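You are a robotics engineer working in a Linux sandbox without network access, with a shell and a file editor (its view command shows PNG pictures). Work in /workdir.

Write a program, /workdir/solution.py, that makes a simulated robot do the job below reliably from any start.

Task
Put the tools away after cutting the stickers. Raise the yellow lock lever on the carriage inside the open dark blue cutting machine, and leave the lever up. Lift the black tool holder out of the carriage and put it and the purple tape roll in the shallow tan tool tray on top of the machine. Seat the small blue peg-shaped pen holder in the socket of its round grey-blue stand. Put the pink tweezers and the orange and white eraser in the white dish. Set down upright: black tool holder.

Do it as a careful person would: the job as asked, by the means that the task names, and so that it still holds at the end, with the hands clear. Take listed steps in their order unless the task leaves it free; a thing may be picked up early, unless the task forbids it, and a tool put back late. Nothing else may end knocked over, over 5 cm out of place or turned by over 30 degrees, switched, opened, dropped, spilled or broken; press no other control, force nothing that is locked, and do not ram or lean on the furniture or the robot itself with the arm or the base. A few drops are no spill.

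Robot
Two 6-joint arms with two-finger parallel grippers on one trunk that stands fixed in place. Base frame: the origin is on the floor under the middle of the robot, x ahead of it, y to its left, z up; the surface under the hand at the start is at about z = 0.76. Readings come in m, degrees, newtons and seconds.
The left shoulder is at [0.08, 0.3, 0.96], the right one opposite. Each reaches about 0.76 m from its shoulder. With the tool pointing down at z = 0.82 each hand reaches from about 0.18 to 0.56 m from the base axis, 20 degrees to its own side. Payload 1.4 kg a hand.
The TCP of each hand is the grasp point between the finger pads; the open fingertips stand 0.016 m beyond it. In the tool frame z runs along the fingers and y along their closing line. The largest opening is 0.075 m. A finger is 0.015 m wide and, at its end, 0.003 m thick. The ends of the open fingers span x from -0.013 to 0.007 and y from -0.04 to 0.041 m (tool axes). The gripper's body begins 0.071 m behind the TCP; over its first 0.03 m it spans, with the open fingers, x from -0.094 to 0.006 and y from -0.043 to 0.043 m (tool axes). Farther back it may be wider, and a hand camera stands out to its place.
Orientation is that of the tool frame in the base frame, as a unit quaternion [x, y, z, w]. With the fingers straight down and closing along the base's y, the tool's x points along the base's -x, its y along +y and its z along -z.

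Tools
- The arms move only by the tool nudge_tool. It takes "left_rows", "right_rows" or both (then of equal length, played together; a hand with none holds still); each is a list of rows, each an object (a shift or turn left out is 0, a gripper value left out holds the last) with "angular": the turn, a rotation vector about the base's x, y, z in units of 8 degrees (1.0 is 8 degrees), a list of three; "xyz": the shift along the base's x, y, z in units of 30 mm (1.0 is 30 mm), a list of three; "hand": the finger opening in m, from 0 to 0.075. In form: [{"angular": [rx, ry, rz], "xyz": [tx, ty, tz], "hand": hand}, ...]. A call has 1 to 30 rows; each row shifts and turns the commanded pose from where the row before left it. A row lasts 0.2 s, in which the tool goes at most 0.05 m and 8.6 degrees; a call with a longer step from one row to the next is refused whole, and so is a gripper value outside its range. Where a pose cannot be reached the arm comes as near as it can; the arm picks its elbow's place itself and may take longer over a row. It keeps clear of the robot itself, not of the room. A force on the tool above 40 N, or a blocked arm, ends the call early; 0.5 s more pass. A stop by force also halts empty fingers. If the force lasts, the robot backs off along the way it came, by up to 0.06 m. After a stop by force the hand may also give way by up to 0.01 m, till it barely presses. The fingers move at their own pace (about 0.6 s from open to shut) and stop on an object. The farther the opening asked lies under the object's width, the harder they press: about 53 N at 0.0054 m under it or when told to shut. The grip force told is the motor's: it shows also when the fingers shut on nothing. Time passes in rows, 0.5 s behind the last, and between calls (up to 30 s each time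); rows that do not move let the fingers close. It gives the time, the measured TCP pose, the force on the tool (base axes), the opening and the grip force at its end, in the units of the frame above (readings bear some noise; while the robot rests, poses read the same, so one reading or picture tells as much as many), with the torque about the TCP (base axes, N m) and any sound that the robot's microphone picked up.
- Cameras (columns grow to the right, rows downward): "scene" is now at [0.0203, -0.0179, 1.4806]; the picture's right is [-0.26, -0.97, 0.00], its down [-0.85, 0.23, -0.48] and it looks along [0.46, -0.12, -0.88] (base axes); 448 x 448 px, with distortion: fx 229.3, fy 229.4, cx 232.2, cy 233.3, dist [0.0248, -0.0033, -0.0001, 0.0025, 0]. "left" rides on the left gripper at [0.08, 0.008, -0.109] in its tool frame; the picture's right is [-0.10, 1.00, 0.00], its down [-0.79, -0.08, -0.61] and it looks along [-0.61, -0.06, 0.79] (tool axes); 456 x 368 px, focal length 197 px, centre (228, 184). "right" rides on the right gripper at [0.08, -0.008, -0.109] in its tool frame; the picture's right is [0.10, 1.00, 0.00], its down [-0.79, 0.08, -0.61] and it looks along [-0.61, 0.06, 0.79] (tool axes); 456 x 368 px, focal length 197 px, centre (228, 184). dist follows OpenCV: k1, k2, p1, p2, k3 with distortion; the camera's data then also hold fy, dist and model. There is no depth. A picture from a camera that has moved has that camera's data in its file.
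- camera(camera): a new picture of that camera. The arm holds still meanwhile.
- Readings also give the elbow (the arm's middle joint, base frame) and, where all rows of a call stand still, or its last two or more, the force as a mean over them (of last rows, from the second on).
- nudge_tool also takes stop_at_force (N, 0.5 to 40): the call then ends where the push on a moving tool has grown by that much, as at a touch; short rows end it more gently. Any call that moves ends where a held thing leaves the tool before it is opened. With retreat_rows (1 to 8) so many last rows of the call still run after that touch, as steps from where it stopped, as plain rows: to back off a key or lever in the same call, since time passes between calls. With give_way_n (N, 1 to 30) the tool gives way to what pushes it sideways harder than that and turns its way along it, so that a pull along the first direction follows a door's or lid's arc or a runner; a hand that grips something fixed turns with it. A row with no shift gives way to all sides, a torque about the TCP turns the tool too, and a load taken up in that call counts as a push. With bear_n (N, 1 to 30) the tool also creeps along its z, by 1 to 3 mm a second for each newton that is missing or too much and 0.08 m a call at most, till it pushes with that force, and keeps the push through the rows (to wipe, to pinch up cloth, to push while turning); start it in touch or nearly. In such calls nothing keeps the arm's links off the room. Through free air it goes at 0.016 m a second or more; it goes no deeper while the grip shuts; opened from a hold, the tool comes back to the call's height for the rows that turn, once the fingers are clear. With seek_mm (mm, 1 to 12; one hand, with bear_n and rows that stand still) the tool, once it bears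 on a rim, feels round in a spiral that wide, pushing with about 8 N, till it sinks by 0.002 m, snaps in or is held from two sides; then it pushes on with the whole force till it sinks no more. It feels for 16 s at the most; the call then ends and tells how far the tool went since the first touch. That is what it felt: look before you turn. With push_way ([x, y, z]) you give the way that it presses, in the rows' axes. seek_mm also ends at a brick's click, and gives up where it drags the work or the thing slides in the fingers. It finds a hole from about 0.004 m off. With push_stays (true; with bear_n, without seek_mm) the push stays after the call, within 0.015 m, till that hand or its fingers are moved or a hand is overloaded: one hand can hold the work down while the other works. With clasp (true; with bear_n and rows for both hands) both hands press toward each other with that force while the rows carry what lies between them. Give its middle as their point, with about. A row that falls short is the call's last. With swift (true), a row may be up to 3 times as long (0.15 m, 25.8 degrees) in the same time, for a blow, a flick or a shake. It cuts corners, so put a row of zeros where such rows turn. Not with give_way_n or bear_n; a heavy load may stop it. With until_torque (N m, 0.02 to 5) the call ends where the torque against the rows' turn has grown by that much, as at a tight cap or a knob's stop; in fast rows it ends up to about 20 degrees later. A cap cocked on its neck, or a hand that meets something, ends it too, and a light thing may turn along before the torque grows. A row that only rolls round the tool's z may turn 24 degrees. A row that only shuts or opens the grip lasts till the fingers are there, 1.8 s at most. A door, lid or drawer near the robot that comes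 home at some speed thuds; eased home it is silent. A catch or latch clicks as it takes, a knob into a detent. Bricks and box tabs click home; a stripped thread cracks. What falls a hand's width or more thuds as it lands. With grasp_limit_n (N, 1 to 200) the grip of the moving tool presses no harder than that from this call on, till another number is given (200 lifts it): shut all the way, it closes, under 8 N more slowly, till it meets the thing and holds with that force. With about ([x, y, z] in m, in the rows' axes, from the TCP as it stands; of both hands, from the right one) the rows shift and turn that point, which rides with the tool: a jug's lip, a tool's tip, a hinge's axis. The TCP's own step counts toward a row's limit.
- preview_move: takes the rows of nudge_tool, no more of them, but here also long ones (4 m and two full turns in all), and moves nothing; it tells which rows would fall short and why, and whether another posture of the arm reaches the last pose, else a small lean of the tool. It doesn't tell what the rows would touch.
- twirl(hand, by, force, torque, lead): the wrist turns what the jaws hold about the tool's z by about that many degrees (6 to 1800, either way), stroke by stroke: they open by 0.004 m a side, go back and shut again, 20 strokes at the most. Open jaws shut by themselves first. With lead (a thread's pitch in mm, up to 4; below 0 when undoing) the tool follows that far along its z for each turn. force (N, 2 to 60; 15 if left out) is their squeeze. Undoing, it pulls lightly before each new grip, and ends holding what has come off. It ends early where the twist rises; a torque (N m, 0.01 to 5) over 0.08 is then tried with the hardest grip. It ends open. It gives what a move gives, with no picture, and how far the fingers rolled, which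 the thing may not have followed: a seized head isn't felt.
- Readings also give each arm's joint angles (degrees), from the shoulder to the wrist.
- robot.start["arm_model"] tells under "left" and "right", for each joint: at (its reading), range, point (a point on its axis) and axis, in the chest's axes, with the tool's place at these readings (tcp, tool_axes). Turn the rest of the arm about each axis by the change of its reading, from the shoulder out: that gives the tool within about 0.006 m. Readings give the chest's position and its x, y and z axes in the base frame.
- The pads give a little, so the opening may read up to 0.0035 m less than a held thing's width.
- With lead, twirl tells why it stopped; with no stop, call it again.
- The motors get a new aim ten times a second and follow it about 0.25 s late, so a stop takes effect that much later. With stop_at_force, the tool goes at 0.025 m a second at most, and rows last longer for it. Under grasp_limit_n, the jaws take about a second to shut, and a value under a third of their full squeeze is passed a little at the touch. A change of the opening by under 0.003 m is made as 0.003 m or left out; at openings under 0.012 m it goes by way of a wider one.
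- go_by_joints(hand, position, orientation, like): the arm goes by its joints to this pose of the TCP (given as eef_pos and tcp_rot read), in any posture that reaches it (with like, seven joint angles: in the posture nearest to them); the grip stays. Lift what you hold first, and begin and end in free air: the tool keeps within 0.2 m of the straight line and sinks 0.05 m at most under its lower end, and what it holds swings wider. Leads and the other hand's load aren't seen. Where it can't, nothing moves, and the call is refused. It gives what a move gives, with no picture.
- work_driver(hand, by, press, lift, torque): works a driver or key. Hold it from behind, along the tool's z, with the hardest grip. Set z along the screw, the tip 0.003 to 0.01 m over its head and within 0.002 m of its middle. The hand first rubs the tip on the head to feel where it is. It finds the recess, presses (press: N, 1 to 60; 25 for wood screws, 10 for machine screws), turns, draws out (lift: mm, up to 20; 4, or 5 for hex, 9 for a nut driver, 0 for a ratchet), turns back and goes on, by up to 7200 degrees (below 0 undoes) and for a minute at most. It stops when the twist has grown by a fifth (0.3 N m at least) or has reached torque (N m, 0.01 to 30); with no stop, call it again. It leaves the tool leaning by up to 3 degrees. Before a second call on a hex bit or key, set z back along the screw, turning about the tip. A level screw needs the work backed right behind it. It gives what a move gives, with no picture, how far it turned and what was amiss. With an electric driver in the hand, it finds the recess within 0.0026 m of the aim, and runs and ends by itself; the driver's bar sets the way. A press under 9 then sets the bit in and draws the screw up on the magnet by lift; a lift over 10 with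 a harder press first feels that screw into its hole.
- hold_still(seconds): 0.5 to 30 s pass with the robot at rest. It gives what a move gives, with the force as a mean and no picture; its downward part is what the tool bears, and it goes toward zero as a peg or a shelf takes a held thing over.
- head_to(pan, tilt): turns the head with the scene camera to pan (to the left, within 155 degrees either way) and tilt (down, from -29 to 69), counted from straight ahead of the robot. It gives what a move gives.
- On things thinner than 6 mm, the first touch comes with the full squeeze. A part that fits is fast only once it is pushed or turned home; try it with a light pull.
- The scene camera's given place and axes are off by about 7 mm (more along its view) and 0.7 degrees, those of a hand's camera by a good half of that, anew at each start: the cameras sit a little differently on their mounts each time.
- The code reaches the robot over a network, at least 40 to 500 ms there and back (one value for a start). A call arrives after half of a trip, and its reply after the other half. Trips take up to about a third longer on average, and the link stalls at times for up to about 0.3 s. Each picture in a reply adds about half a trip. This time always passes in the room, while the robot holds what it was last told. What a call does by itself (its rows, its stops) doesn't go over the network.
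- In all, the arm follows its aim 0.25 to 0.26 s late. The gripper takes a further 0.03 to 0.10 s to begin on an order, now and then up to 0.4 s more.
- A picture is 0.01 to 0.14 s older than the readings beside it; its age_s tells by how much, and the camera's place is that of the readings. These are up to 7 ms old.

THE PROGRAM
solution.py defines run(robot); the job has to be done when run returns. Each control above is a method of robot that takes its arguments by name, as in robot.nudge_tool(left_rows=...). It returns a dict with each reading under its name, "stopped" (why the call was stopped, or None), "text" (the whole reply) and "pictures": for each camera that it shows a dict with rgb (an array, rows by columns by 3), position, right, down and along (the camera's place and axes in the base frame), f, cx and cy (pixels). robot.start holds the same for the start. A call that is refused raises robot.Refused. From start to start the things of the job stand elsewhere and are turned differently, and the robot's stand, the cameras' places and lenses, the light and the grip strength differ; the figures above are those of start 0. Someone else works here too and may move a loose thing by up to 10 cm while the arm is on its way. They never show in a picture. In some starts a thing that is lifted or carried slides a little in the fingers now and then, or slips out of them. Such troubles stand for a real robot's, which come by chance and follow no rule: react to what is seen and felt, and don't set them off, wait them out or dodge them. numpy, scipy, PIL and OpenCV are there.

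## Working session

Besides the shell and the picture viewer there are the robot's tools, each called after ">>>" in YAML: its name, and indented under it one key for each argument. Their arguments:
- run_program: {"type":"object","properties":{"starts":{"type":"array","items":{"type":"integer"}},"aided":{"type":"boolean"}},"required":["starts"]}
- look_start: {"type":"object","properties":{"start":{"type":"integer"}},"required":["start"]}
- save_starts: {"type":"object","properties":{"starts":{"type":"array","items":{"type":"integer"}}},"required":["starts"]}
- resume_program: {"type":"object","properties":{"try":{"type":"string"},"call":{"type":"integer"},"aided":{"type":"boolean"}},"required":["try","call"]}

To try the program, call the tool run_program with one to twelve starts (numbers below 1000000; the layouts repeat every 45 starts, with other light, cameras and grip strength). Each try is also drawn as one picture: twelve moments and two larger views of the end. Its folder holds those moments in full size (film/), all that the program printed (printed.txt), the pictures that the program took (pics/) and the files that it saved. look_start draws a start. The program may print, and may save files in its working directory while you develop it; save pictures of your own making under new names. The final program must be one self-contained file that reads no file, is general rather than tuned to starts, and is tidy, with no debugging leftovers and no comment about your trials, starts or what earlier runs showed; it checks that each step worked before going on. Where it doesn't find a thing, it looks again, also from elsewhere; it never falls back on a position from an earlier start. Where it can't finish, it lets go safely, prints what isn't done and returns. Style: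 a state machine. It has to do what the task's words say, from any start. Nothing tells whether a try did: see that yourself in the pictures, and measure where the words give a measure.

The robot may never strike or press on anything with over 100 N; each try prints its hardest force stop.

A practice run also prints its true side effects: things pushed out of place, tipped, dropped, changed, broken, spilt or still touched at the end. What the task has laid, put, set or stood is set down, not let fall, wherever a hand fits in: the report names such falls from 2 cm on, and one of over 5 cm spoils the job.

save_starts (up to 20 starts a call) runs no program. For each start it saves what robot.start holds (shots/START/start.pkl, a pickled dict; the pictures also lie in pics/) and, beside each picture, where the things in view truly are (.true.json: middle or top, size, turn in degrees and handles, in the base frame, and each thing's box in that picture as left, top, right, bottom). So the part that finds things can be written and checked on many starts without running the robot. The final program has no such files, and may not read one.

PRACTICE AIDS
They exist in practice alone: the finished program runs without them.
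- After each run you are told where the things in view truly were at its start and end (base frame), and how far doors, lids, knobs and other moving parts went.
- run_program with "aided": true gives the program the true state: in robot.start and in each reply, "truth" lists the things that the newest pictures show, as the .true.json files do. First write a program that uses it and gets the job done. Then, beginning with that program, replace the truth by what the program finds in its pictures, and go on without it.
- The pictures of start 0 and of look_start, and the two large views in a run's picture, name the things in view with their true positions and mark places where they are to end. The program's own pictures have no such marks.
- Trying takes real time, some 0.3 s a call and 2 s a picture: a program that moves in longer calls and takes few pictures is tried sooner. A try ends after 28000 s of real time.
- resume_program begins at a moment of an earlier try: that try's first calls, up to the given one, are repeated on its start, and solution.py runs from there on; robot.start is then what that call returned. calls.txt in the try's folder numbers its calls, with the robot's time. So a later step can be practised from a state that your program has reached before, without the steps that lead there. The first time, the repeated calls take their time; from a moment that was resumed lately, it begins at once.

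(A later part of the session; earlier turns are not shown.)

```bash
cd /workdir; cat src/p3*.py src/p4*.py
```

```text
# ---------------------------------------------------------------- the machine and the hand
# All places are in the machine's frame: x into the machine from the axis of the
# carriage's sleeve, y to the left from its middle, z up from the floor.

TABLE = 0.76
TABLE_EDGE = -0.38
COVER_TOP = 0.7955
TRAY_FLOOR = 0.886
SLEEVE = np.array([0.0, 0.010, 0.804])
LEVER_PIVOT = np.array([0.013, -0.0045, 0.0])
LEVER_OPEN = 75
WRIST = np.array([-0.044, 0.0, -0.165])

MACHINE = Edges([
    (-65.6, 225, 795.7, -65.6, -225, 795.7, 0.87, -0.08, 0.19, 0),        # cover, hinge side
    (-202.7, 208, 795, -202.7, -208, 795, 0.79, 0.19, -0.34, 1),          # cover, orange strip
    (-195, 229.1, 795.5, -78, 229.1, 795.5, 0.3, -0.14, 0.21, 0),         # cover, ends
    (-78, -228.8, 795.5, -195, -228.8, 795.5, 0.3, -0.14, 0.21, 0),
    (-181, 173.2, 795.8, -79, 173.2, 795.8, 0.53, 0, -0.03, 1),           # cover, white lines
    (-181, -172.7, 795.8, -79, -172.7, 795.8, 0.53, 0, -0.03, 1),
    (-42.7, 215, 792, -42.7, -215, 792, -0.94, 0.03, -0.04, 0),           # bed
    (28.4, 150, 805.2, 28.4, -150, 805.2, 1.09, -0.02, 0.02, 1),          # feed rod
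    (13.3, 210, 876, 13.3, -210, 876, -0.55, 0.04, -0.13, 0),             # housing, lip
    (22.8, 210, 893.2, 22.8, -20, 893.2, -0.79, 0.04, -0.09, 0),          # housing, top
    (14.1, 230.8, 806, 14.1, 230.8, 872, -0.43, -0.09, 0.14, 0),          # side panels
    (14.1, -229.9, 872, 14.1, -229.9, 806, -0.62, -0.09, 0.17, 0),
    (22, 231.6, 894, 112, 231.6, 894, -0.32, -0.09, 0.18, 0),
    (107.5, 192, 887, 107.5, 8, 887, 0.65, 0.12, -0.17, 0),               # tray, back
    (-29, 182, 801.7, -29, 222, 801.7, 0.6, -0.02, 0.02, 0),              # mat guides
    (-29, -222, 801.7, -29, -182, 801.7, 0.6, -0.02, 0.02, 0),
    (23.3, -45, 905.2, 23.3, -215, 905.2, -0.82, 0.04, -0.07, 0),         # control panel
], blocks=[
    (-13, -12, 800, 13, 24, 853), (17, -16, 818, 36, 35, 866), (17, -228, 879, 34, 228, 891),
    (-29, 233, 760, 120, 266, 891), (-29, -266, 760, 120, -233, 891), (-54, 233, 760, 0, 266, 834),
    (-54, -266, 760, 0, -233, 834), (27, -222, 897, 116, -32, 904), (-201, -228, 772, -67, 228, 794.5),
    (-130, -228, 790, -128, 228, 800.5),                                  # hides edges seen too flat
])

MACHINE_PARTS = [cuboid((-203, -60), (-229, 229), (785, 796)),
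                 np.r_[cuboid((-65, 140), (-266, 266), (760, 840)), cuboid((-40, 140), (-266, 266), [895])],
                 cuboid((22, 125), (-225, -28), (895, 927))]


def finger_edges(opening):
    """The outline of both fingers in the tool frame, as the hand's camera sees it."""
    rows = []
    for start, end, contrast in (((-42.4, 1.7, -25.4), (-10.9, -0.2, 9.6), -1),
                                 ((7.2, 18.1, -40.8), (6.6, 4.5, -5.9), 1),
                                 ((6.8, 4.5, 0.6), (6.9, 1.6, 14.4), 1)):
        start, end = np.array([start, end]) + [0, opening / MM / 2, 0]
        rows.append((*start, *end, contrast, 0, 0, 0))
        rows.append((*end * [1, -1, 1], *start * [1, -1, 1], contrast, 0, 0, 0))
    return Edges(rows)


def hand_parts(opening):
    """The gripper's body and its two fingers as convex parts in the tool frame."""
    sections = (((-10, 7), (0, 2), [16]), ((-22, 7), (0, 5), [-4]),
                ((-52, 7), (0, 20), [-42]), ((-70, 7), (0, 24), [-70]))
    finger = np.concatenate([cuboid(*section) for section in sections]) + [0, opening / 2, 0]
    return [cuboid((-94, 8), (-47, 47), (-85, -62)), finger, finger * [1, -1, 1]]


def top_view(picture, camera, height, xs, ys):
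    """The picture laid on a level plane: its layers, and where they are valid."""
    pixels = picture.pixels(np.stack([*np.meshgrid(xs, ys, indexing="ij"),
                                      np.full((len(xs), len(ys)), height)], -1), camera)
    return sample(cv2.GaussianBlur(picture.layers, (0, 0), 0.7), pixels), picture.shows(pixels, 0)


def tints(layers):
    """Light, and the red and blue tints relative to it."""
    light = layers[..., 0]
    return light, layers[..., 1] / (light + 10), layers[..., 2] / (light + 10)


def find_machine(picture):
    """The robot's base in the machine's frame, found by the blue cover; None if it isn't seen."""
    grid = np.arange(-1.1, 1.1, 0.01)
    candidates = []
    for heading in range(-90, 91, 3):
        base = frame(yawed(-heading))
        layers, valid = top_view(picture, base @ picture.pose, COVER_TOP, grid, grid)
        light, red, blue = tints(layers)
        cover = (valid & (blue > 0.1) & (red < 0.02) & (light > 25)).astype(np.float32)
        merit = cv2.blur(cover, (45, 13)) * 2.5 - cv2.blur(cover, (51, 19)) * 2.5 * 0.9
        row, column = np.unravel_index(merit.argmax(), merit.shape)
        candidates.append((merit.max(), heading, moved(base, [-0.134 - grid[row], -grid[column], 0])))
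    middle = np.array([-0.08, 0.0, 0.82])
    for _, _, base in sorted(candidates, reverse=True)[:4]:
        match = search(MACHINE, picture, base @ picture.pose, doubt_of((1, 1, 2.5), 12), middle)
        if match.score > 0.5 and match.count > 60:
            base = match.camera @ inverse(picture.pose)
            level = yawed(heading_of(base))
            return frame(level, (middle - level @ apply(inverse(base), middle)) * [1, 1, 0])
    return None


# ---------------------------------------------------------------- the arms

class Setback(Exception):
    """A step did not go as planned."""


class Arm:
    """One arm, steered by where its hand truly is in the machine's frame.

    The joint readings are off by some degrees. A Kalman filter learns those errors
    from the hand camera's views of the machine: six joint offsets, a twist of the
    hand, a shift of the shoulder, and six joint plays that fade as the arm moves on.
    """

    JOINTS = [0, 1, 3, 4, 5, 6]
    FRICTION = np.array([0.22, 0.8, 0.5, 0.45, 0.28, 0.3]) * DEG
    LASTING = np.r_[np.array([0.8, 0.4, 0.4, 2.2, 1.6, 2.6, 0.25, 0.25, 0.25]) * DEG,
                    np.array([0.7, 0.7, 0.7, 12, 12, 3]) * MM]
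    PLAY = np.array([0.16, 0.1, 0.15, 0.15, 0.2, 0.15]) * DEG
    STRAIGHTEST_ELBOW = 21 * DEG
    # The readings trail an elbow that is nearly straight, so at these angles it bends so little in a row.
    ELBOW_PACE = np.array([(24, 30, 36, 44), (0.25, 0.5, 1.5, 9)]) * DEG

    def __init__(self, robot, side):
        self.robot, self.side = robot, side
        self.sign = 1 if side == "left" else -1
        model = robot.start["arm_model"][side]
        self.chest = frame(np.array(robot.start["chest axes"]).T, robot.start["chest position"])
        self.zero = np.radians(model["at"])[self.JOINTS]
        self.limits = np.radians(model["range"])[self.JOINTS].T
        self.limits[0, 2] = max(self.limits[0, 2], self.STRAIGHTEST_ELBOW)
        self.axes = unit(model["axis"])[self.JOINTS]
        self.hubs = np.array(model["point"])[self.JOINTS]
        self.tool = frame(Rotation.from_matrix(np.array(model["tool_axes"]).T).as_matrix(), model["tcp"])
        self.base = np.eye(4)
        self.errors = np.zeros(21)
        self.doubt = np.diag(np.r_[self.LASTING, self.PLAY] ** 2)
        self.lag = np.array([-self.FRICTION, self.FRICTION])
        self.take_readings(robot.start)
        self.command = self.seen_at = self.angles
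        self.mount = inverse(self.read_pose) @ Picture(robot.start["pictures"][side], 1).pose
        self.cast = np.ones(3)
        self.load = None
        self.oriented, self.clicks = False, 0

    # kinematics

    def chain(self, angles, base):
        """The tool's pose by the readings, its twist for each joint, and the joints' places."""
        pose, axes, hubs = frame(origin=np.zeros(angles.shape[:-1] + (3,))) @ base @ self.chest, [], []
        rotations = turn(self.axes * (angles - self.zero)[..., None])
        links = frame(rotations, self.hubs - times(rotations, self.hubs))
        for joint in range(6):
            axes.append(times(pose[..., :3, :3], self.axes[joint]))
            hubs.append(apply(pose, self.hubs[joint]))
            pose = pose @ links[..., joint, :, :]
        pose, axes, hubs = pose @ self.tool, np.stack(axes, -2), np.stack(hubs, -2)
        swing = np.cross(axes, pose[..., None, :3, 3] - hubs)
        return pose, np.swapaxes(np.concatenate([axes, swing], -1), -1, -2), hubs

    def as_read(self, angles):
        return self.chain(angles, np.eye(4))[:2]

    def as_true(self, angles):
        """The tool's estimated true pose, its twist for each joint, and for each error."""
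        pose, jacobian, hubs = self.chain(angles, self.base)
        effect = np.zeros(angles.shape[:-1] + (6, 21))
        effect[..., :6] = jacobian
        effect[..., :3, 6:9] = effect[..., 3:, 9:12] = pose[..., :3, :3]
        effect[..., 3:, 12:15] = np.eye(3)
        effect[..., 15:] = jacobian * self.fading(angles)[..., None, None]
        overhang = apply(pose, [-0.03, 0, -0.125])[..., None, :] - hubs[..., 3:5, :]
        sag = 0.12 * np.einsum("...ij,...ji->...j", jacobian[..., :3, 3:5], np.cross(UP, overhang))
        return twisted(pose, effect @ self.errors + times(jacobian[..., 3:5], sag)), jacobian, effect

    def fading(self, angles):
        return np.exp(-np.linalg.norm(angles - self.seen_at, axis=-1) / (25 * DEG))

    def solve(self, poses, start=None, model=None, margin=2 * DEG, lever=0.2, elbow=0):
        """Joint angles for poses, and whether they reach them. The lever weighs turns against shifts."""
        angles = np.broadcast_to(self.angles if start is None else start, poses.shape[:-2] + (6,))
        low, high = self.limits + [[margin], [-margin]]
        low[2] = max(low[2], elbow)
        weight = np.array([lever, lever, lever, 1, 1, 1])
        for _ in range(25):
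            pose, jacobian = (model or self.as_true)(angles)[:2]
            miss, jacobian = twist_between(pose, poses) * weight, jacobian * weight[:, None]
            if abs(miss).max() < 1e-5:
                break
            pull = times(np.swapaxes(jacobian, -1, -2), miss)
            free = np.where(pull > 0, angles < high, angles > low)
            jacobian = jacobian * free[..., None, :]
            normal = np.swapaxes(jacobian, -1, -2) @ jacobian
            damping = 2e-5 + 0.2 * np.linalg.norm(miss, axis=-1)[..., None, None] ** 2
            step = np.linalg.solve(normal + damping * np.eye(6), (pull * free)[..., None])[..., 0]
            angles = np.clip(angles + step / np.maximum(1, abs(step).max(-1, keepdims=True) / 0.4), low, high)
        return angles, np.linalg.norm(miss, axis=-1) < 0.5 * MM

    def reach(self, poses, start=None, slack=1):
        """Joint angles for poses; where one is just out of reach, the tool's lean gives way."""
        angles, reached = self.solve(poses, start)
        if not reached.all():
            angles = self.solve(poses, angles, lever=0.03)[0]
            miss = twist_between(self.as_true(angles)[0], poses)
            trace("  stretch", abs(miss.reshape(-1, 6)).max(0) * ([1 / DEG] * 3 + [1e3] * 3))  # dev
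            if abs(miss[..., :3]).max() > slack * 12 * DEG or abs(miss[..., 3:]).max() > slack * 4 * MM:
                raise Setback(f"the {self.side} arm can't reach there")
        return angles

    def facing(self, poses):
        """An easy posture turned toward each pose, to start solving from."""
        x, y, _ = np.moveaxis(apply(inverse(self.base @ self.chest) @ poses, WRIST) - self.hubs[0], -1, 0)
        return self.zero + np.multiply.outer(np.arctan2(y, x) * self.axes[0, 2] - self.zero[0], np.eye(6)[0])

    def strain(self, angles):
        """A cost that grows near the joints' limits and near a stretched or singular posture."""
        margins = np.minimum(angles - self.limits[0], self.limits[1] - angles)
        jacobian = self.as_read(angles)[1] * np.array([0.2, 0.2, 0.2, 1, 1, 1])[:, None]
        weakest = np.linalg.svd(jacobian, compute_uv=False)[..., -1]
        return 5 * np.exp(-margins / (6 * DEG)).sum(-1) + (0.04 / (weakest + 1e-3)) ** 2

    @property
    def shoulder(self):
        return apply(self.base @ self.chest, self.hubs[0] + (self.hubs[1] - self.hubs[0]) * UP)

    @property
    def pose(self):
        return self.as_true(self.angles)[0]

    def take_readings(self, reply):
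        side = self.side
        rotation = Rotation.from_quat(reply[side + "_tcp_rot"]).as_matrix()
        self.read_pose = frame(rotation, reply[side + "_eef_pos"])
        read = np.radians(reply[side + "_joint angles"])[self.JOINTS]
        self.angles = self.solve(self.read_pose, read, self.as_read, -20 * DEG)[0]
        self.opening = reply[side + "_gripper_width"]

    # seeing

    def picture(self):
        picture = Picture(self.robot.camera(camera=self.side)["pictures"][self.side], self.cast)
        picture.blind = picture.covered(hand_parts(self.opening), self.mount, 3)
        return picture

    def calibrate_camera(self):
        """Finds the camera's place on the hand from the open fingers against a light background."""
        shot = self.robot.camera(camera=self.side)["pictures"][self.side]
        self.cast = colour_cast(shot["rgb"])
        match = search(finger_edges(self.opening), Picture(shot, self.cast), self.mount,
                       doubt_of(0.3, 4), self.mount[:3, 3])
        if match.score > 0.8:
            self.mount = match.camera
        return match.score > 0.8

    def take_bearings(self, picture):
        """Corrects the hand's pose by the machine's edges in the picture; tells if they were found."""
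        keep = np.r_[np.ones(15), np.full(6, self.fading(self.angles))]
        self.errors, self.seen_at = self.errors * keep, self.angles
        self.doubt = self.doubt * np.outer(keep, keep) + np.diag(
            np.r_[0.03 * self.LASTING, self.PLAY * np.sqrt(1.1 - keep[15:] ** 2)] ** 2)
        pose, _, effect = self.as_true(self.angles)
        doubt = effect @ self.doubt @ effect.T
        match = Match(MACHINE, picture, pose @ self.mount, doubt, pose[:3, 3])
        if match.score < 0.8 or np.trace(doubt[:3, :3]) > DEG ** 2:
            match = search(MACHINE, picture, pose @ self.mount, doubt * 1.5, pose[:3, 3])
        self.last_match = match  # dev
        if match.score < 0.6 or match.count * match.score ** 2 < 25:
            return False
        gain = self.doubt @ effect.T @ np.linalg.inv(doubt)
        left = np.linalg.inv(np.linalg.inv(doubt) + match.information)
        self.errors = self.errors + gain @ match.twist
        self.doubt = self.doubt - gain @ (doubt - left) @ gain.T
        return True

    def look(self):
        """A picture with the camera's true pose in the machine's frame."""
        picture = self.picture()
        if self.load:
            picture.blind |= picture.covered(self.load.kind.parts, inverse(self.load.pose) @ self.mount, 4)
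        before = self.pose  # dev
        picture.sure = self.take_bearings(picture)
        trace("  look", self.side, picture.sure, "%.2f" % self.last_match.score, self.last_match.count, fmt(before, self.pose))  # dev
        self.oriented |= picture.sure
        picture.pose = self.pose @ self.mount
        note_look(self, picture)  # dev
        return picture

    # moving

    def nudge(self, rows, **options):
        reply = self.robot.nudge_tool(**{self.side + "_rows": rows}, **options)
        self.take_readings(reply)
        self.clicks += "click" in (reply.get("heard") or "")
        note_move(self)  # dev
        if reply["stopped"]:
            self.command = self.angles
            raise Setback(f"the {self.side} arm was stopped: {reply['stopped']}")
        return reply

    def follow(self, path, learn=True):
        """Goes through joint angles, one a row, leading each joint by what its friction takes."""
        lead, anchor, commands = self.command - self.angles, self.angles, [self.command]
        resting, driven = 0.8 * self.lag + 0.2 * self.lag.mean(0), np.zeros((2, 6), bool)
        for angles in path:
            ways = np.array([anchor - angles, angles - anchor]) > 0.08 * DEG
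            moving = ways.any(0)
            lead = np.where(moving, (self.lag * ways).sum(0), np.clip(lead, *resting))
            anchor, driven = np.where(moving, angles, anchor), np.where(moving, ways, driven)
            commands.append(anchor + lead)
        self.play(np.array(commands), np.r_[self.angles[2], path[:, 2]])
        behind = anchor - self.angles
        if learn and abs(behind).max() > 4.5 * DEG:
            trace("  resync", np.degrees(behind))  # dev
            self.command = self.angles + lead
        elif learn:
            self.lag += (0.2 * driven.any(0) + 0.25 * driven) * np.clip(behind, -self.FRICTION / 2, self.FRICTION / 2)

    def play(self, commands, elbows):
        """Sends commanded joint angles as rows, split up where a step would be too long or too quick."""
        poses = self.as_read(commands)[0]
        steps = twist_between(poses[:-1], poses[1:])
        sizes = np.c_[np.linalg.norm(steps.reshape(-1, 2, 3), axis=2) / [8.3 * DEG, 0.048],
                      abs(np.diff(elbows)) / np.interp(np.minimum(elbows[1:], elbows[:-1]), *self.ELBOW_PACE)]
        rows = [as_row(step / parts) for step, parts in zip(steps, 1 + sizes.max(1).astype(int)) for _ in range(parts)]
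        rows += [{}] * (6 if elbows[-3:].min() < 33 * DEG else 0)
        for first in range(0, len(rows), 30):
            self.nudge(rows[first:first + 30])
        self.command = commands[-1]

    def glide(self, *poses, speed=0.08, learn=True, slack=1):
        """Goes along straight lines through poses, easing in and out."""
        corners = np.array([self.pose, *poses])
        steps = twist_between(corners[:-1], corners[1:])
        lengths = np.maximum(np.linalg.norm(steps[:, 3:], axis=1), 0.2 * np.linalg.norm(steps[:, :3], axis=1))
        run = np.r_[0, np.cumsum(lengths + 1e-9)]
        place = np.interp(eased(run[-1] / speed) * run[-1], run, np.arange(len(run)))
        leg = np.minimum(place.astype(int), len(steps) - 1)
        self.follow(self.reach(twisted(corners[leg], steps[leg] * (place - leg)[:, None]), slack=slack), learn)

    def retreat(self, pose, speed):
        """Goes toward a pose in free air as straight as the joints allow."""
        self.glide(pose, speed=speed, learn=False, slack=5)

    def settle(self, pose, tolerance=1 * MM):
        """Corrects the last millimetres in free air; tells if the hand has at least come close."""
        for slack in (1, 1, 1, 2, 2, 2):
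            if np.linalg.norm(pose[:3, 3] - self.pose[:3, 3]) > slack * tolerance:
                self.glide(pose, speed=0.02)
        return np.linalg.norm(pose[:3, 3] - self.pose[:3, 3]) < 8 * MM

    def sink(self, pose, tolerance, speed=0.012):
        """Goes down slowly to the pose; tells if nothing kept the hand above it."""
        self.glide(pose, speed=speed, learn=False)
        trace("  sink", fmt(pose, self.pose))  # dev
        return self.pose[2, 3] - pose[2, 3] < tolerance

    def touch_down(self, pose, beyond):
        """Sinks to the pose, and at most that much farther, until something bears the hand."""
        for depth in np.arange(2 * MM, beyond + MM, 3 * MM):
            if not self.sink(moved(pose, -depth * UP), 3.5 * MM):
                break

    def swing(self, *postures):
        """Goes through joint angles at an even pace."""
        corners = np.array([self.angles, *postures])
        pace = np.array([3.0, 3.0, 2.5, 1.6, 1.6, 1.6])
        run = np.r_[0, np.cumsum((abs(np.diff(corners, axis=0)) * pace).max(1) + 1e-9)]
        times_of = eased(run[-1] * 1.2) * run[-1]
        self.follow(np.array([np.interp(times_of, run, column) for column in corners.T]).T)

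    def relax(self):
        """Takes all lead out of the command, so that the hand stays put when contact changes."""
        self.play(np.linspace(self.command, self.angles, 3), np.full(3, self.angles[2]))

    def holds(self):
        return self.load is not None and self.load.grip.fits(self.opening)

    def fingers(self, opening, force=200):
        self.nudge([{"hand": float(opening)}, {}], grasp_limit_n=force)


def as_row(twist):
    return {"angular": (twist[:3] / (8 * DEG)).tolist(), "xyz": (twist[3:] / 0.03).tolist()}


def eased(seconds):
    """The share of a move that is done after each row."""
    count = int(np.ceil(seconds * 1.3 / 0.2)) + 1
    speed = np.minimum(1, np.minimum(np.arange(count) + 1, (count - np.arange(count)) * 0.6) / max(1, count / 4))
    return np.cumsum(speed) / speed.sum()
```

```bash
cd /workdir; cat src/p5*.py; sed -n 315,333p src/p7*.py
```

```text
# ---------------------------------------------------------------- the loose things

class Colour:
    """A range of hue (degrees from red toward blue), of saturation and of light.

    A faint colour is one that the machine has too, so it only counts beside the machine.
    """

    def __init__(self, hue=(-180, 180), saturation=(0, 9), light=(15, 999), faint=False):
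        self.ranges, self.faint = np.array([hue, saturation, light], float), faint

    def mask(self, picture):
        light, red, blue = tints(cv2.GaussianBlur(picture.layers, (0, 0), 0.8))
        values = np.dstack([np.arctan2(blue, red) / DEG, np.hypot(red, blue), light])
        mask = ((values >= self.ranges[:, 0]) & (values <= self.ranges[:, 1])).all(2) & ~picture.blind
        return mask & ~picture.covered(MACHINE_PARTS, picture.pose, 1) if self.faint else mask


class Kind:
    """How a thing looks and can rest. Its frame has z up and the origin under its middle.

    Its parts have one of the colours; its trim, if any, is a second colour with parts of its own.
    The contrasts are those of the parts, and maybe of the trim, to what lies behind. A rest is a
    tilt about y (degrees), the origin's height (mm) and whether the heading shows. Least is the
    fit that a sighting needs where the thing isn't known to be.
    """

    def __init__(self, name, colours, parts, contrasts, trim=None, rests=((0, 0, False),), least=0.65):
        self.name, self.colours, self.contrasts, self.trim = name, colours, contrasts, trim
        self.rests, self.least = rests, least
        self.coloured = np.concatenate(parts)
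        self.parts = parts + (trim[1] if trim else [])
        self.points = np.concatenate(self.parts)
        self.middle = (self.points.min(0) + self.points.max(0)) / 2
        self.radius = np.linalg.norm(self.points - self.middle, axis=1).max()

    def outline(self, pose):
        return Outline([apply(pose, part) for part in self.parts[:len(self.contrasts)]], self.contrasts)

    def match(self, pose, picture, camera, doubt):
        """The pose refined until the thing's outline lies on the picture's, and the share of it found."""
        match = search(self.outline(pose), picture, camera, doubt, apply(pose, self.middle))
        return camera @ inverse(match.camera) @ pose, match.score * (match.count >= 14)


PEG_HEAD = [lathe((13.5, 29.5), (13.5, 32)), lathe((8.7, 32), (8.7, 48.7), (7.6, 50))]


class PegKind(Kind):
    """A coloured head with a collar on a grey barrel. It stands on either end, or lies on its collar and one end."""

    def __init__(self, name, colours, barrel, nib, contrasts=(), least=0.65):
        tilt = np.arctan2(29.5, 13.5 - nib)
        super().__init__(name, colours, PEG_HEAD, contrasts,
                         (Colour(saturation=(0, 0.11), light=(30, 999)), [lathe(*barrel, (nib, 0))]),
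                         ((0, 0, False), (tilt / DEG, nib * np.sin(tilt), True), (104, 20.8, True), (180, 50, False)),
                         least)

    def head_area(self, picture, camera):
        head = picture.covered(PEG_HEAD, camera)
        return head & ~picture.covered(self.trim[1], camera) if camera[2, 3] < 0.03 else head


class BluePeg(PegKind):
    """Its rests are much alike in outline, so they are told apart by the blue area."""

    def outline(self, pose):
        parts = PEG_HEAD if is_upright(pose) else self.parts  # Upright, the barrel is in the collar's shadow.
        return Outline([apply(pose, part) for part in parts], self.contrasts)

    def match(self, pose, picture, camera, doubt):
        pose, share = super().match(pose, picture, camera, doubt)
        near = picture.covered(self.parts, inverse(pose) @ camera, 5) & ~picture.blind
        blue = near & (tints(cv2.GaussianBlur(picture.layers, (0, 0), 0.6))[2] > 0.25)
        head = near & self.head_area(picture, inverse(pose) @ camera)
        overlap = (head & blue).sum() / max((head | blue).sum(), 1)
        return pose, (share > 0.7) * (0.4 + 0.6 * overlap + 0.03 * is_upright(pose))


class BlackPeg(PegKind):
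    """Its edges are too weak to follow, so it is matched by its dull area; toppled, also by its darker end."""

    def match(self, pose, picture, camera, doubt):
        light, red, blue = tints(cv2.GaussianBlur(picture.layers, (0, 0), 0.8))
        dull = np.clip(1.5 - np.hypot(red, blue) / 0.14, 0, 1)
        own = light[picture.covered(self.parts, inverse(pose) @ camera)]
        shade = (light + 5) / (np.percentile(own, 25) + 5 if len(own) else 1)
        if pose[2, 3] > COVER_TOP + 0.03:
            dull *= np.clip((130 - light) / 40, 0, 1) if is_upright(pose) else np.clip(5 - shade, 0, 1)
        else:
            dull *= np.clip(4 * shade - 1.6, 0, 1)

        def fit(trial):
            view = inverse(trial) @ camera
            body, halo = (picture.covered(self.parts, view, margin) & ~picture.blind for margin in (0, 3))
            if body.sum() < 20 or picture.shows(picture.pixels(self.points, view)).mean() < 0.6:
                return 0
            agreement = 0.8 if is_upright(trial) else (self.head_area(picture, view) == (shade < 1.45))[body].mean()
            return dull[body].mean() - dull[halo & ~body].mean() + 0.6 * (agreement - 0.8)

        axes = np.zeros((3, 6))
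        axes[:, 2:5] = np.linalg.cholesky(doubt[2:5, 2:5]).T
        for size in (1, 1, 0.5, 0.5, 0.25, 0.12):
            steps = np.array(list(product((0, -size, size), repeat=3))) @ axes
            pose = max(twisted(pose, steps[:27 if axes[0, 2] > DEG else 9], apply(pose, self.middle)), key=fit)
        return pose, 0.3 + fit(pose)


HOLDER = BlackPeg("black tool holder", [Colour(saturation=(0, 0.12), light=(5, most)) for most in (30, 44, 62, 85)],
                  ((7.8, 29.5), (7.8, 6.5)), 6.3)
PEN = BluePeg("pen holder",
              [Colour((85, 112), (0.3, 9)), Colour((65, 104), (0.13, 9), faint=True),
               Colour((60, 125), (0.1, 9), faint=True)],
              ((8.5, 29.5), (8.5, 13.5), (6, 9)), 4.5, [(0, 0, 0.35), (0, 0, 0.35), (0.35, -0.1, 0.1)], 0.55)
TAPE = Kind("tape roll", [Colour((55, 90), (0.12, 0.5), (30, 999))], [lathe((23.2, 0), (23.2, 15))], [(0, 0, 0.25)])
STAND = Kind("stand", [Colour((138, 180), (0.08, 0.35), (22, 999))],
             [lathe((30, 0), (30, 3), (14, 10)), lathe((13.5, 10), (13.5, 30))], [(0, -0.15, 0.15)] * 2)
DISH = Kind("dish", [Colour(saturation=(0, 0.08), light=(least, 999)) for least in (85, 120, 160)],
            [lathe((60.6, 38), (59.6, 41))], [(0.6, 0, 0)],
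            (Colour(saturation=(0, 0.2), light=(25, 999)), [lathe((30, 0), (50, 18), (60.6, 38))]))
TWEEZERS = Kind("tweezers", [Colour((3, 42), (0.16, 9), (30, 999))],
                [np.r_[cuboid([-63], (-4.3, 4.3), (0, 2)), cuboid([20], (-5.1, 5.1), (0, 5))],
                 np.r_[cuboid([20], (-3.5, 3.5), (0, 5)), cuboid([51], (-1.5, 1.5), (0, 6))]],
                [(0, 0.25, 0.22)] * 2,
                (Colour(saturation=(0, 0.15), light=(50, 999)), [cuboid((53, 63), (0, 4), (0, 6))]),
                ((0, 0, True),), 0.5)
ERASER = Kind("eraser", [Colour((-62, -20), (0.48, 9), (28, 999)), Colour((-48, -20), (0.36, 9), (75, 999))],
              [cuboid((-29, 8), (-11.1, 11.1), (0, 12))], [(0, 0.23, -0.16), (0.3, -0.05, 0)],
              (Colour(saturation=(0, 0.15), light=(60, 999)), [cuboid((-31, 31), (-10.3, 10.3), (0.8, 11.2))]),
              ((0, 0, True),), 0.5)

# Level surfaces from the highest down: height, then the ranges of x and y.
SURFACES = ((TRAY_FLOOR, (0.035, 0.112), (-0.01, 0.21)), (0.894, (0.013, 0.14), (-0.265, 0.265)),
            (COVER_TOP, (-0.203, -0.06), (-0.229, 0.229)), (0.792, (-0.06, 0.14), (-0.23, 0.23)),
            (TABLE, (TABLE_EDGE - 0.03, 0.15), (-0.65, 0.65)))


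class Sighting:
    """A thing's pose in the machine's frame, the height that it rests on, and how well it fitted.

    An exact sighting is one whose outline has been found in a close picture.
    """

    def __init__(self, kind, pose, floor, score, exact=False):
        self.kind, self.pose, self.floor, self.score, self.exact = kind, pose, floor, score, exact
        self.middle = apply(pose, kind.middle)
        self.upright = is_upright(pose)
        self.in_sleeve = floor == SLEEVE[2]

    def seen_low(self, picture):
        """Whether the picture is taken from too low down to tell the thing's distance better than it is known."""
        return picture.grazes(self.middle, (26 if self.upright else 38) if self.exact else 15)

    def refined(self, picture):
        """This sighting made exact by the picture; None if too little of the outline shows."""
        if np.linalg.norm(self.middle - picture.pose[:3, 3]) > 0.38:
            return None
        kind = self.kind
        resting = moved(self.pose, (self.floor - apply(self.pose, kind.points)[:, 2].min()) * UP)
        has_heading = kind.rests[0][2] or not self.upright
        shifts = (0.7 if self.upright else 0.1, 6, 2.4) if self.seen_low(picture) else (6, 6, 1 if picture.sure else 5)
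        doubt = doubt_of((0, 0, 3 * has_heading), shifts)
        along = yawed(np.arctan2(*(self.middle - picture.pose[:3, 3])[1::-1]) / DEG)
        doubt[3:, 3:] = along @ doubt[3:, 3:] @ along.T
        pose, share = kind.match(resting, picture, picture.pose, doubt)
        return Sighting(kind, pose, self.floor, share, True) if share > 0.7 else None

    def differs(self, other, tolerance):
        turned = np.linalg.norm(twist_between(other.pose, self.pose)[:3])
        return apart(self.middle, other.middle) > tolerance or turned > 12 * DEG


def centroid(mask):
    return np.argwhere(mask).mean(0)[::-1]


def fit_blob(kind, picture, blob, trim, window, surfaces):
    """The resting pose in which the thing covers the blob best."""
    corner = np.array([window[1].start, window[0].start])
    seen, open_view = centroid(blob) + corner, ~picture.blind[window]

    def attempt(rest, heading):
        rotation = yawed(heading) @ turn([0, rest[0] * DEG, 0])
        middle = rotation @ kind.coloured.mean(0) + UP * rest[1] * MM
        for floor, xs, ys in surfaces:
            x, y, height = picture.hits(seen, floor + middle[2])
            if xs[0] < x < xs[1] and ys[0] < y < ys[1]:
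                break
        else:
            return Sighting(kind, frame(), TABLE, 0.0), heading
        pose = frame(rotation, [x - middle[0], y - middle[1], floor + rest[1] * MM])
        for _ in range(3):
            camera = inverse(pose) @ picture.pose
            drawn = picture.covered([kind.coloured], camera, window=window) & open_view
            if drawn.any():
                shift = picture.hits(seen, height) - picture.hits(centroid(drawn) + corner, height)
                pose = moved(pose, np.clip(shift, -0.03, 0.03))
        score = (drawn & blob).sum() / (drawn | blob).sum()
        if kind.trim:
            expected = picture.covered(kind.trim[1], camera, window=window) & open_view & ~drawn
            score *= 1 - 0.4 * (expected & ~trim).sum() / (expected.sum() + 0.2 * blob.sum())
        score *= 0.5 + 0.5 * picture.shows(picture.pixels(kind.points, camera), 0).mean()
        return Sighting(kind, pose, floor, score), heading

    def best(rest, headings):
        return max((attempt(rest, heading) for heading in headings), key=lambda result: result[0].score)

    rough = []
    for rest in kind.rests:
        sighting, heading = best(rest, range(0, 360 if rest[2] else 1, 12))
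        if rest[2] and sighting.score > 0.25:
            rough += [best(rest, heading + end + np.arange(-9, 9.1, 1.5))[0] for end in (0, 180)]
        else:
            rough.append(sighting)
    sighting = max(rough, key=lambda one: one.score + 0.05 * one.upright)
    exact = max(filter(None, (one.refined(picture) for one in rough if one.score > max(0.35, 0.6 * sighting.score))),
                key=lambda one: one.score, default=None)
    if exact:
        exact.score = (exact.score + sighting.score) / 2
    return exact or sighting


def sightings(kind, picture, surfaces=SURFACES):
    """All places where the picture seems to show the thing, the best first."""
    trim = (kind.trim[0] if kind.trim else Colour()).mask(picture)
    size = np.linalg.norm(np.ptp(kind.coloured, axis=0))
    found = []
    for colour in kind.colours:
        if any(sighting.score > 0.75 for sighting in found):
            break
        mask = cv2.morphologyEx(colour.mask(picture).astype(np.uint8), cv2.MORPH_CLOSE, np.ones((3, 3)))
        for contour in cv2.findContours(mask, cv2.RETR_LIST, cv2.CHAIN_APPROX_SIMPLE)[0]:
            middle, radius = cv2.minEnclosingCircle(contour)
            depth = apply(inverse(picture.pose), picture.hits(np.array(middle), TABLE + 0.02))[2]
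            share = 2 * (radius + 0.5) * min(depth, 1.2) / picture.focal[0] / size
            if radius < 1.2 or not 0.25 < share < 8 or cv2.contourArea(contour, True) > 0:
                continue
            (x, y), reach = np.round(middle).astype(int), int(3 * radius + 6)
            window = np.s_[max(y - reach, 0):y + reach, max(x - reach, 0):x + reach]
            blob = cv2.fillConvexPoly(np.zeros_like(mask), cv2.convexHull(contour), 1)[window] > 0
            blob &= ~picture.blind[window]
            if (mask[window] & blob).sum() > 0.4 * blob.sum():
                found.append(fit_blob(kind, picture, blob, trim[window], window, surfaces))
    distinct = []
    for sighting in sorted(found, key=lambda sighting: -sighting.score):
        if sighting.score > 0.3 and all(np.linalg.norm(sighting.middle - s.middle) > 0.03 for s in distinct):
            distinct.append(sighting)
    return distinct


def level(height):
    """One endless level surface."""
    return ((height, (-9, 9), (-9, 9)),)


LEVER_COLOUR = Colour((-85, -52), (0.25, 9), (25, 999))
LEVER_PARTS = [cuboid((-13.7, -2), (-6.9, -2.1), (840, 848.7)), cuboid((-14.5, 0), (-8.3, -0.7), (835.7, 840.7))]
CARRIAGE = Outline([cuboid((17, 22), (-14, 33), (817.5, 865.5))], [(0.7, 0, 0)])


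def lever_angle(picture, shift):
    """How far the lock lever stands open (degrees), given the carriage's shift along y; None if unseen."""
    parts = LEVER_PARTS + [cuboid((0, 13), (-8.3, -0.7), (835.7, 840.7))]
    camera = moved(picture.pose, [0, -shift, 0])
    near = picture.covered([cuboid((-16, 18), (-36, 2), (832, 852))], camera, 2)
    yellow = LEVER_COLOUR.mask(picture) & near
    fits = []
    for angle in range(0, LEVER_OPEN + 1, 5):
        swing = twisted(frame(), np.r_[UP * angle * DEG, 0, 0, 0], LEVER_PIVOT)
        drawn = picture.covered([apply(swing, part) for part in parts], camera) & ~picture.blind
        fits.append(((drawn & yellow).sum() / max((drawn | yellow).sum(), 1), angle))
    return max(fits)[1] if max(fits)[0] > 0.3 else None


def lever_place(picture):
    """The middle of the biggest yellow patch along the carriage's rail; None if there is none."""
    rail = picture.covered([cuboid((-16, 18), (-190, 190), (832, 852))], picture.pose)
    count, labels = cv2.connectedComponents((LEVER_COLOUR.mask(picture) & rail).astype(np.uint8))
    patch = max((labels == label for label in range(1, count)), key=np.sum, default=None)
    return None if patch is None or patch.sum() < 12 else picture.hits(centroid(patch), 0.843)


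def lever_stroke(first, last):
    """The fingertip's way round the pivot between two angles (degrees), at the height of the lever's tab."""
    angles = np.linspace(first, last, 9)
    radii = np.interp(angles, (-22, 0, 20), (25.3, 23.3, 22.8)) * MM
    return LEVER_PIVOT + 0.8447 * UP - yawed(angles)[:, :, 0] * radii[:, None]


def in_tray(place):
    return (abs(place[:2] - [0.074, 0.1]) < [0.025, 0.095]).all()


def stands_in_tray(picture, place):
    """Whether the holder shows about there in the tray, and upright rather than toppled."""
    rotations = np.eye(3), *yawed(np.arange(0, 360, 45)) @ turn([0, HOLDER.rests[1][0] * DEG, 0])
    upright, *toppled = (HOLDER.match(frame(rotation, [*place[:2], TRAY_FLOOR]), picture, picture.pose,
                                      doubt_of(0, 4))[1] for rotation in rotations)
    trace("  holder fit %.2f %.2f" % (upright, max(toppled)))  # dev
    return upright > max(0.68, *toppled)


def seen_in_dish(kind, picture, dish):
    """Whether the thing's colour, even if paled by the white round it, shows inside the dish's rim."""
    inside = picture.covered([apply(dish.pose, lathe((55, 40)))], picture.pose)
    hue, saturation, light = kind.colours[0].ranges
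    colour = Colour(hue + [-8, 8], saturation * [0.55, 1], light).mask(picture)
    resting = moved(dish.pose, 0.015 * UP)
    area = np.mean([picture.covered([apply(resting @ frame(yawed(heading)), kind.coloured)], picture.pose).sum()
                    for heading in (0, 45, 90, 135)])
    return (colour & inside).sum() > (0.07 if kind is TWEEZERS else 0.2) * area
                if seen and (seen.exact or seen.score > 0.65):
                    self.things[other] = seen
                    self.done.discard(other)
        for other in doubtful:
            if CONTAINERS.get(other) is not DISH:
                self.done.discard(other)
                self.lose(other)
        if not self.done.issuperset(doubtful):
            raise Setback(f"not all is in {CHORES[kind]}")
        return self.survey

    def recover(self):
        """Gets the hand back into free air, and goes on with what it holds or looks anew."""
        arm, kind = self.arm, self.chore
        if arm is None:
            return self.survey
        if arm.holds():
            if self.room() < 0.02:
                arm.retreat(raised(arm, arm.pose, 0.025), 0.03)
```

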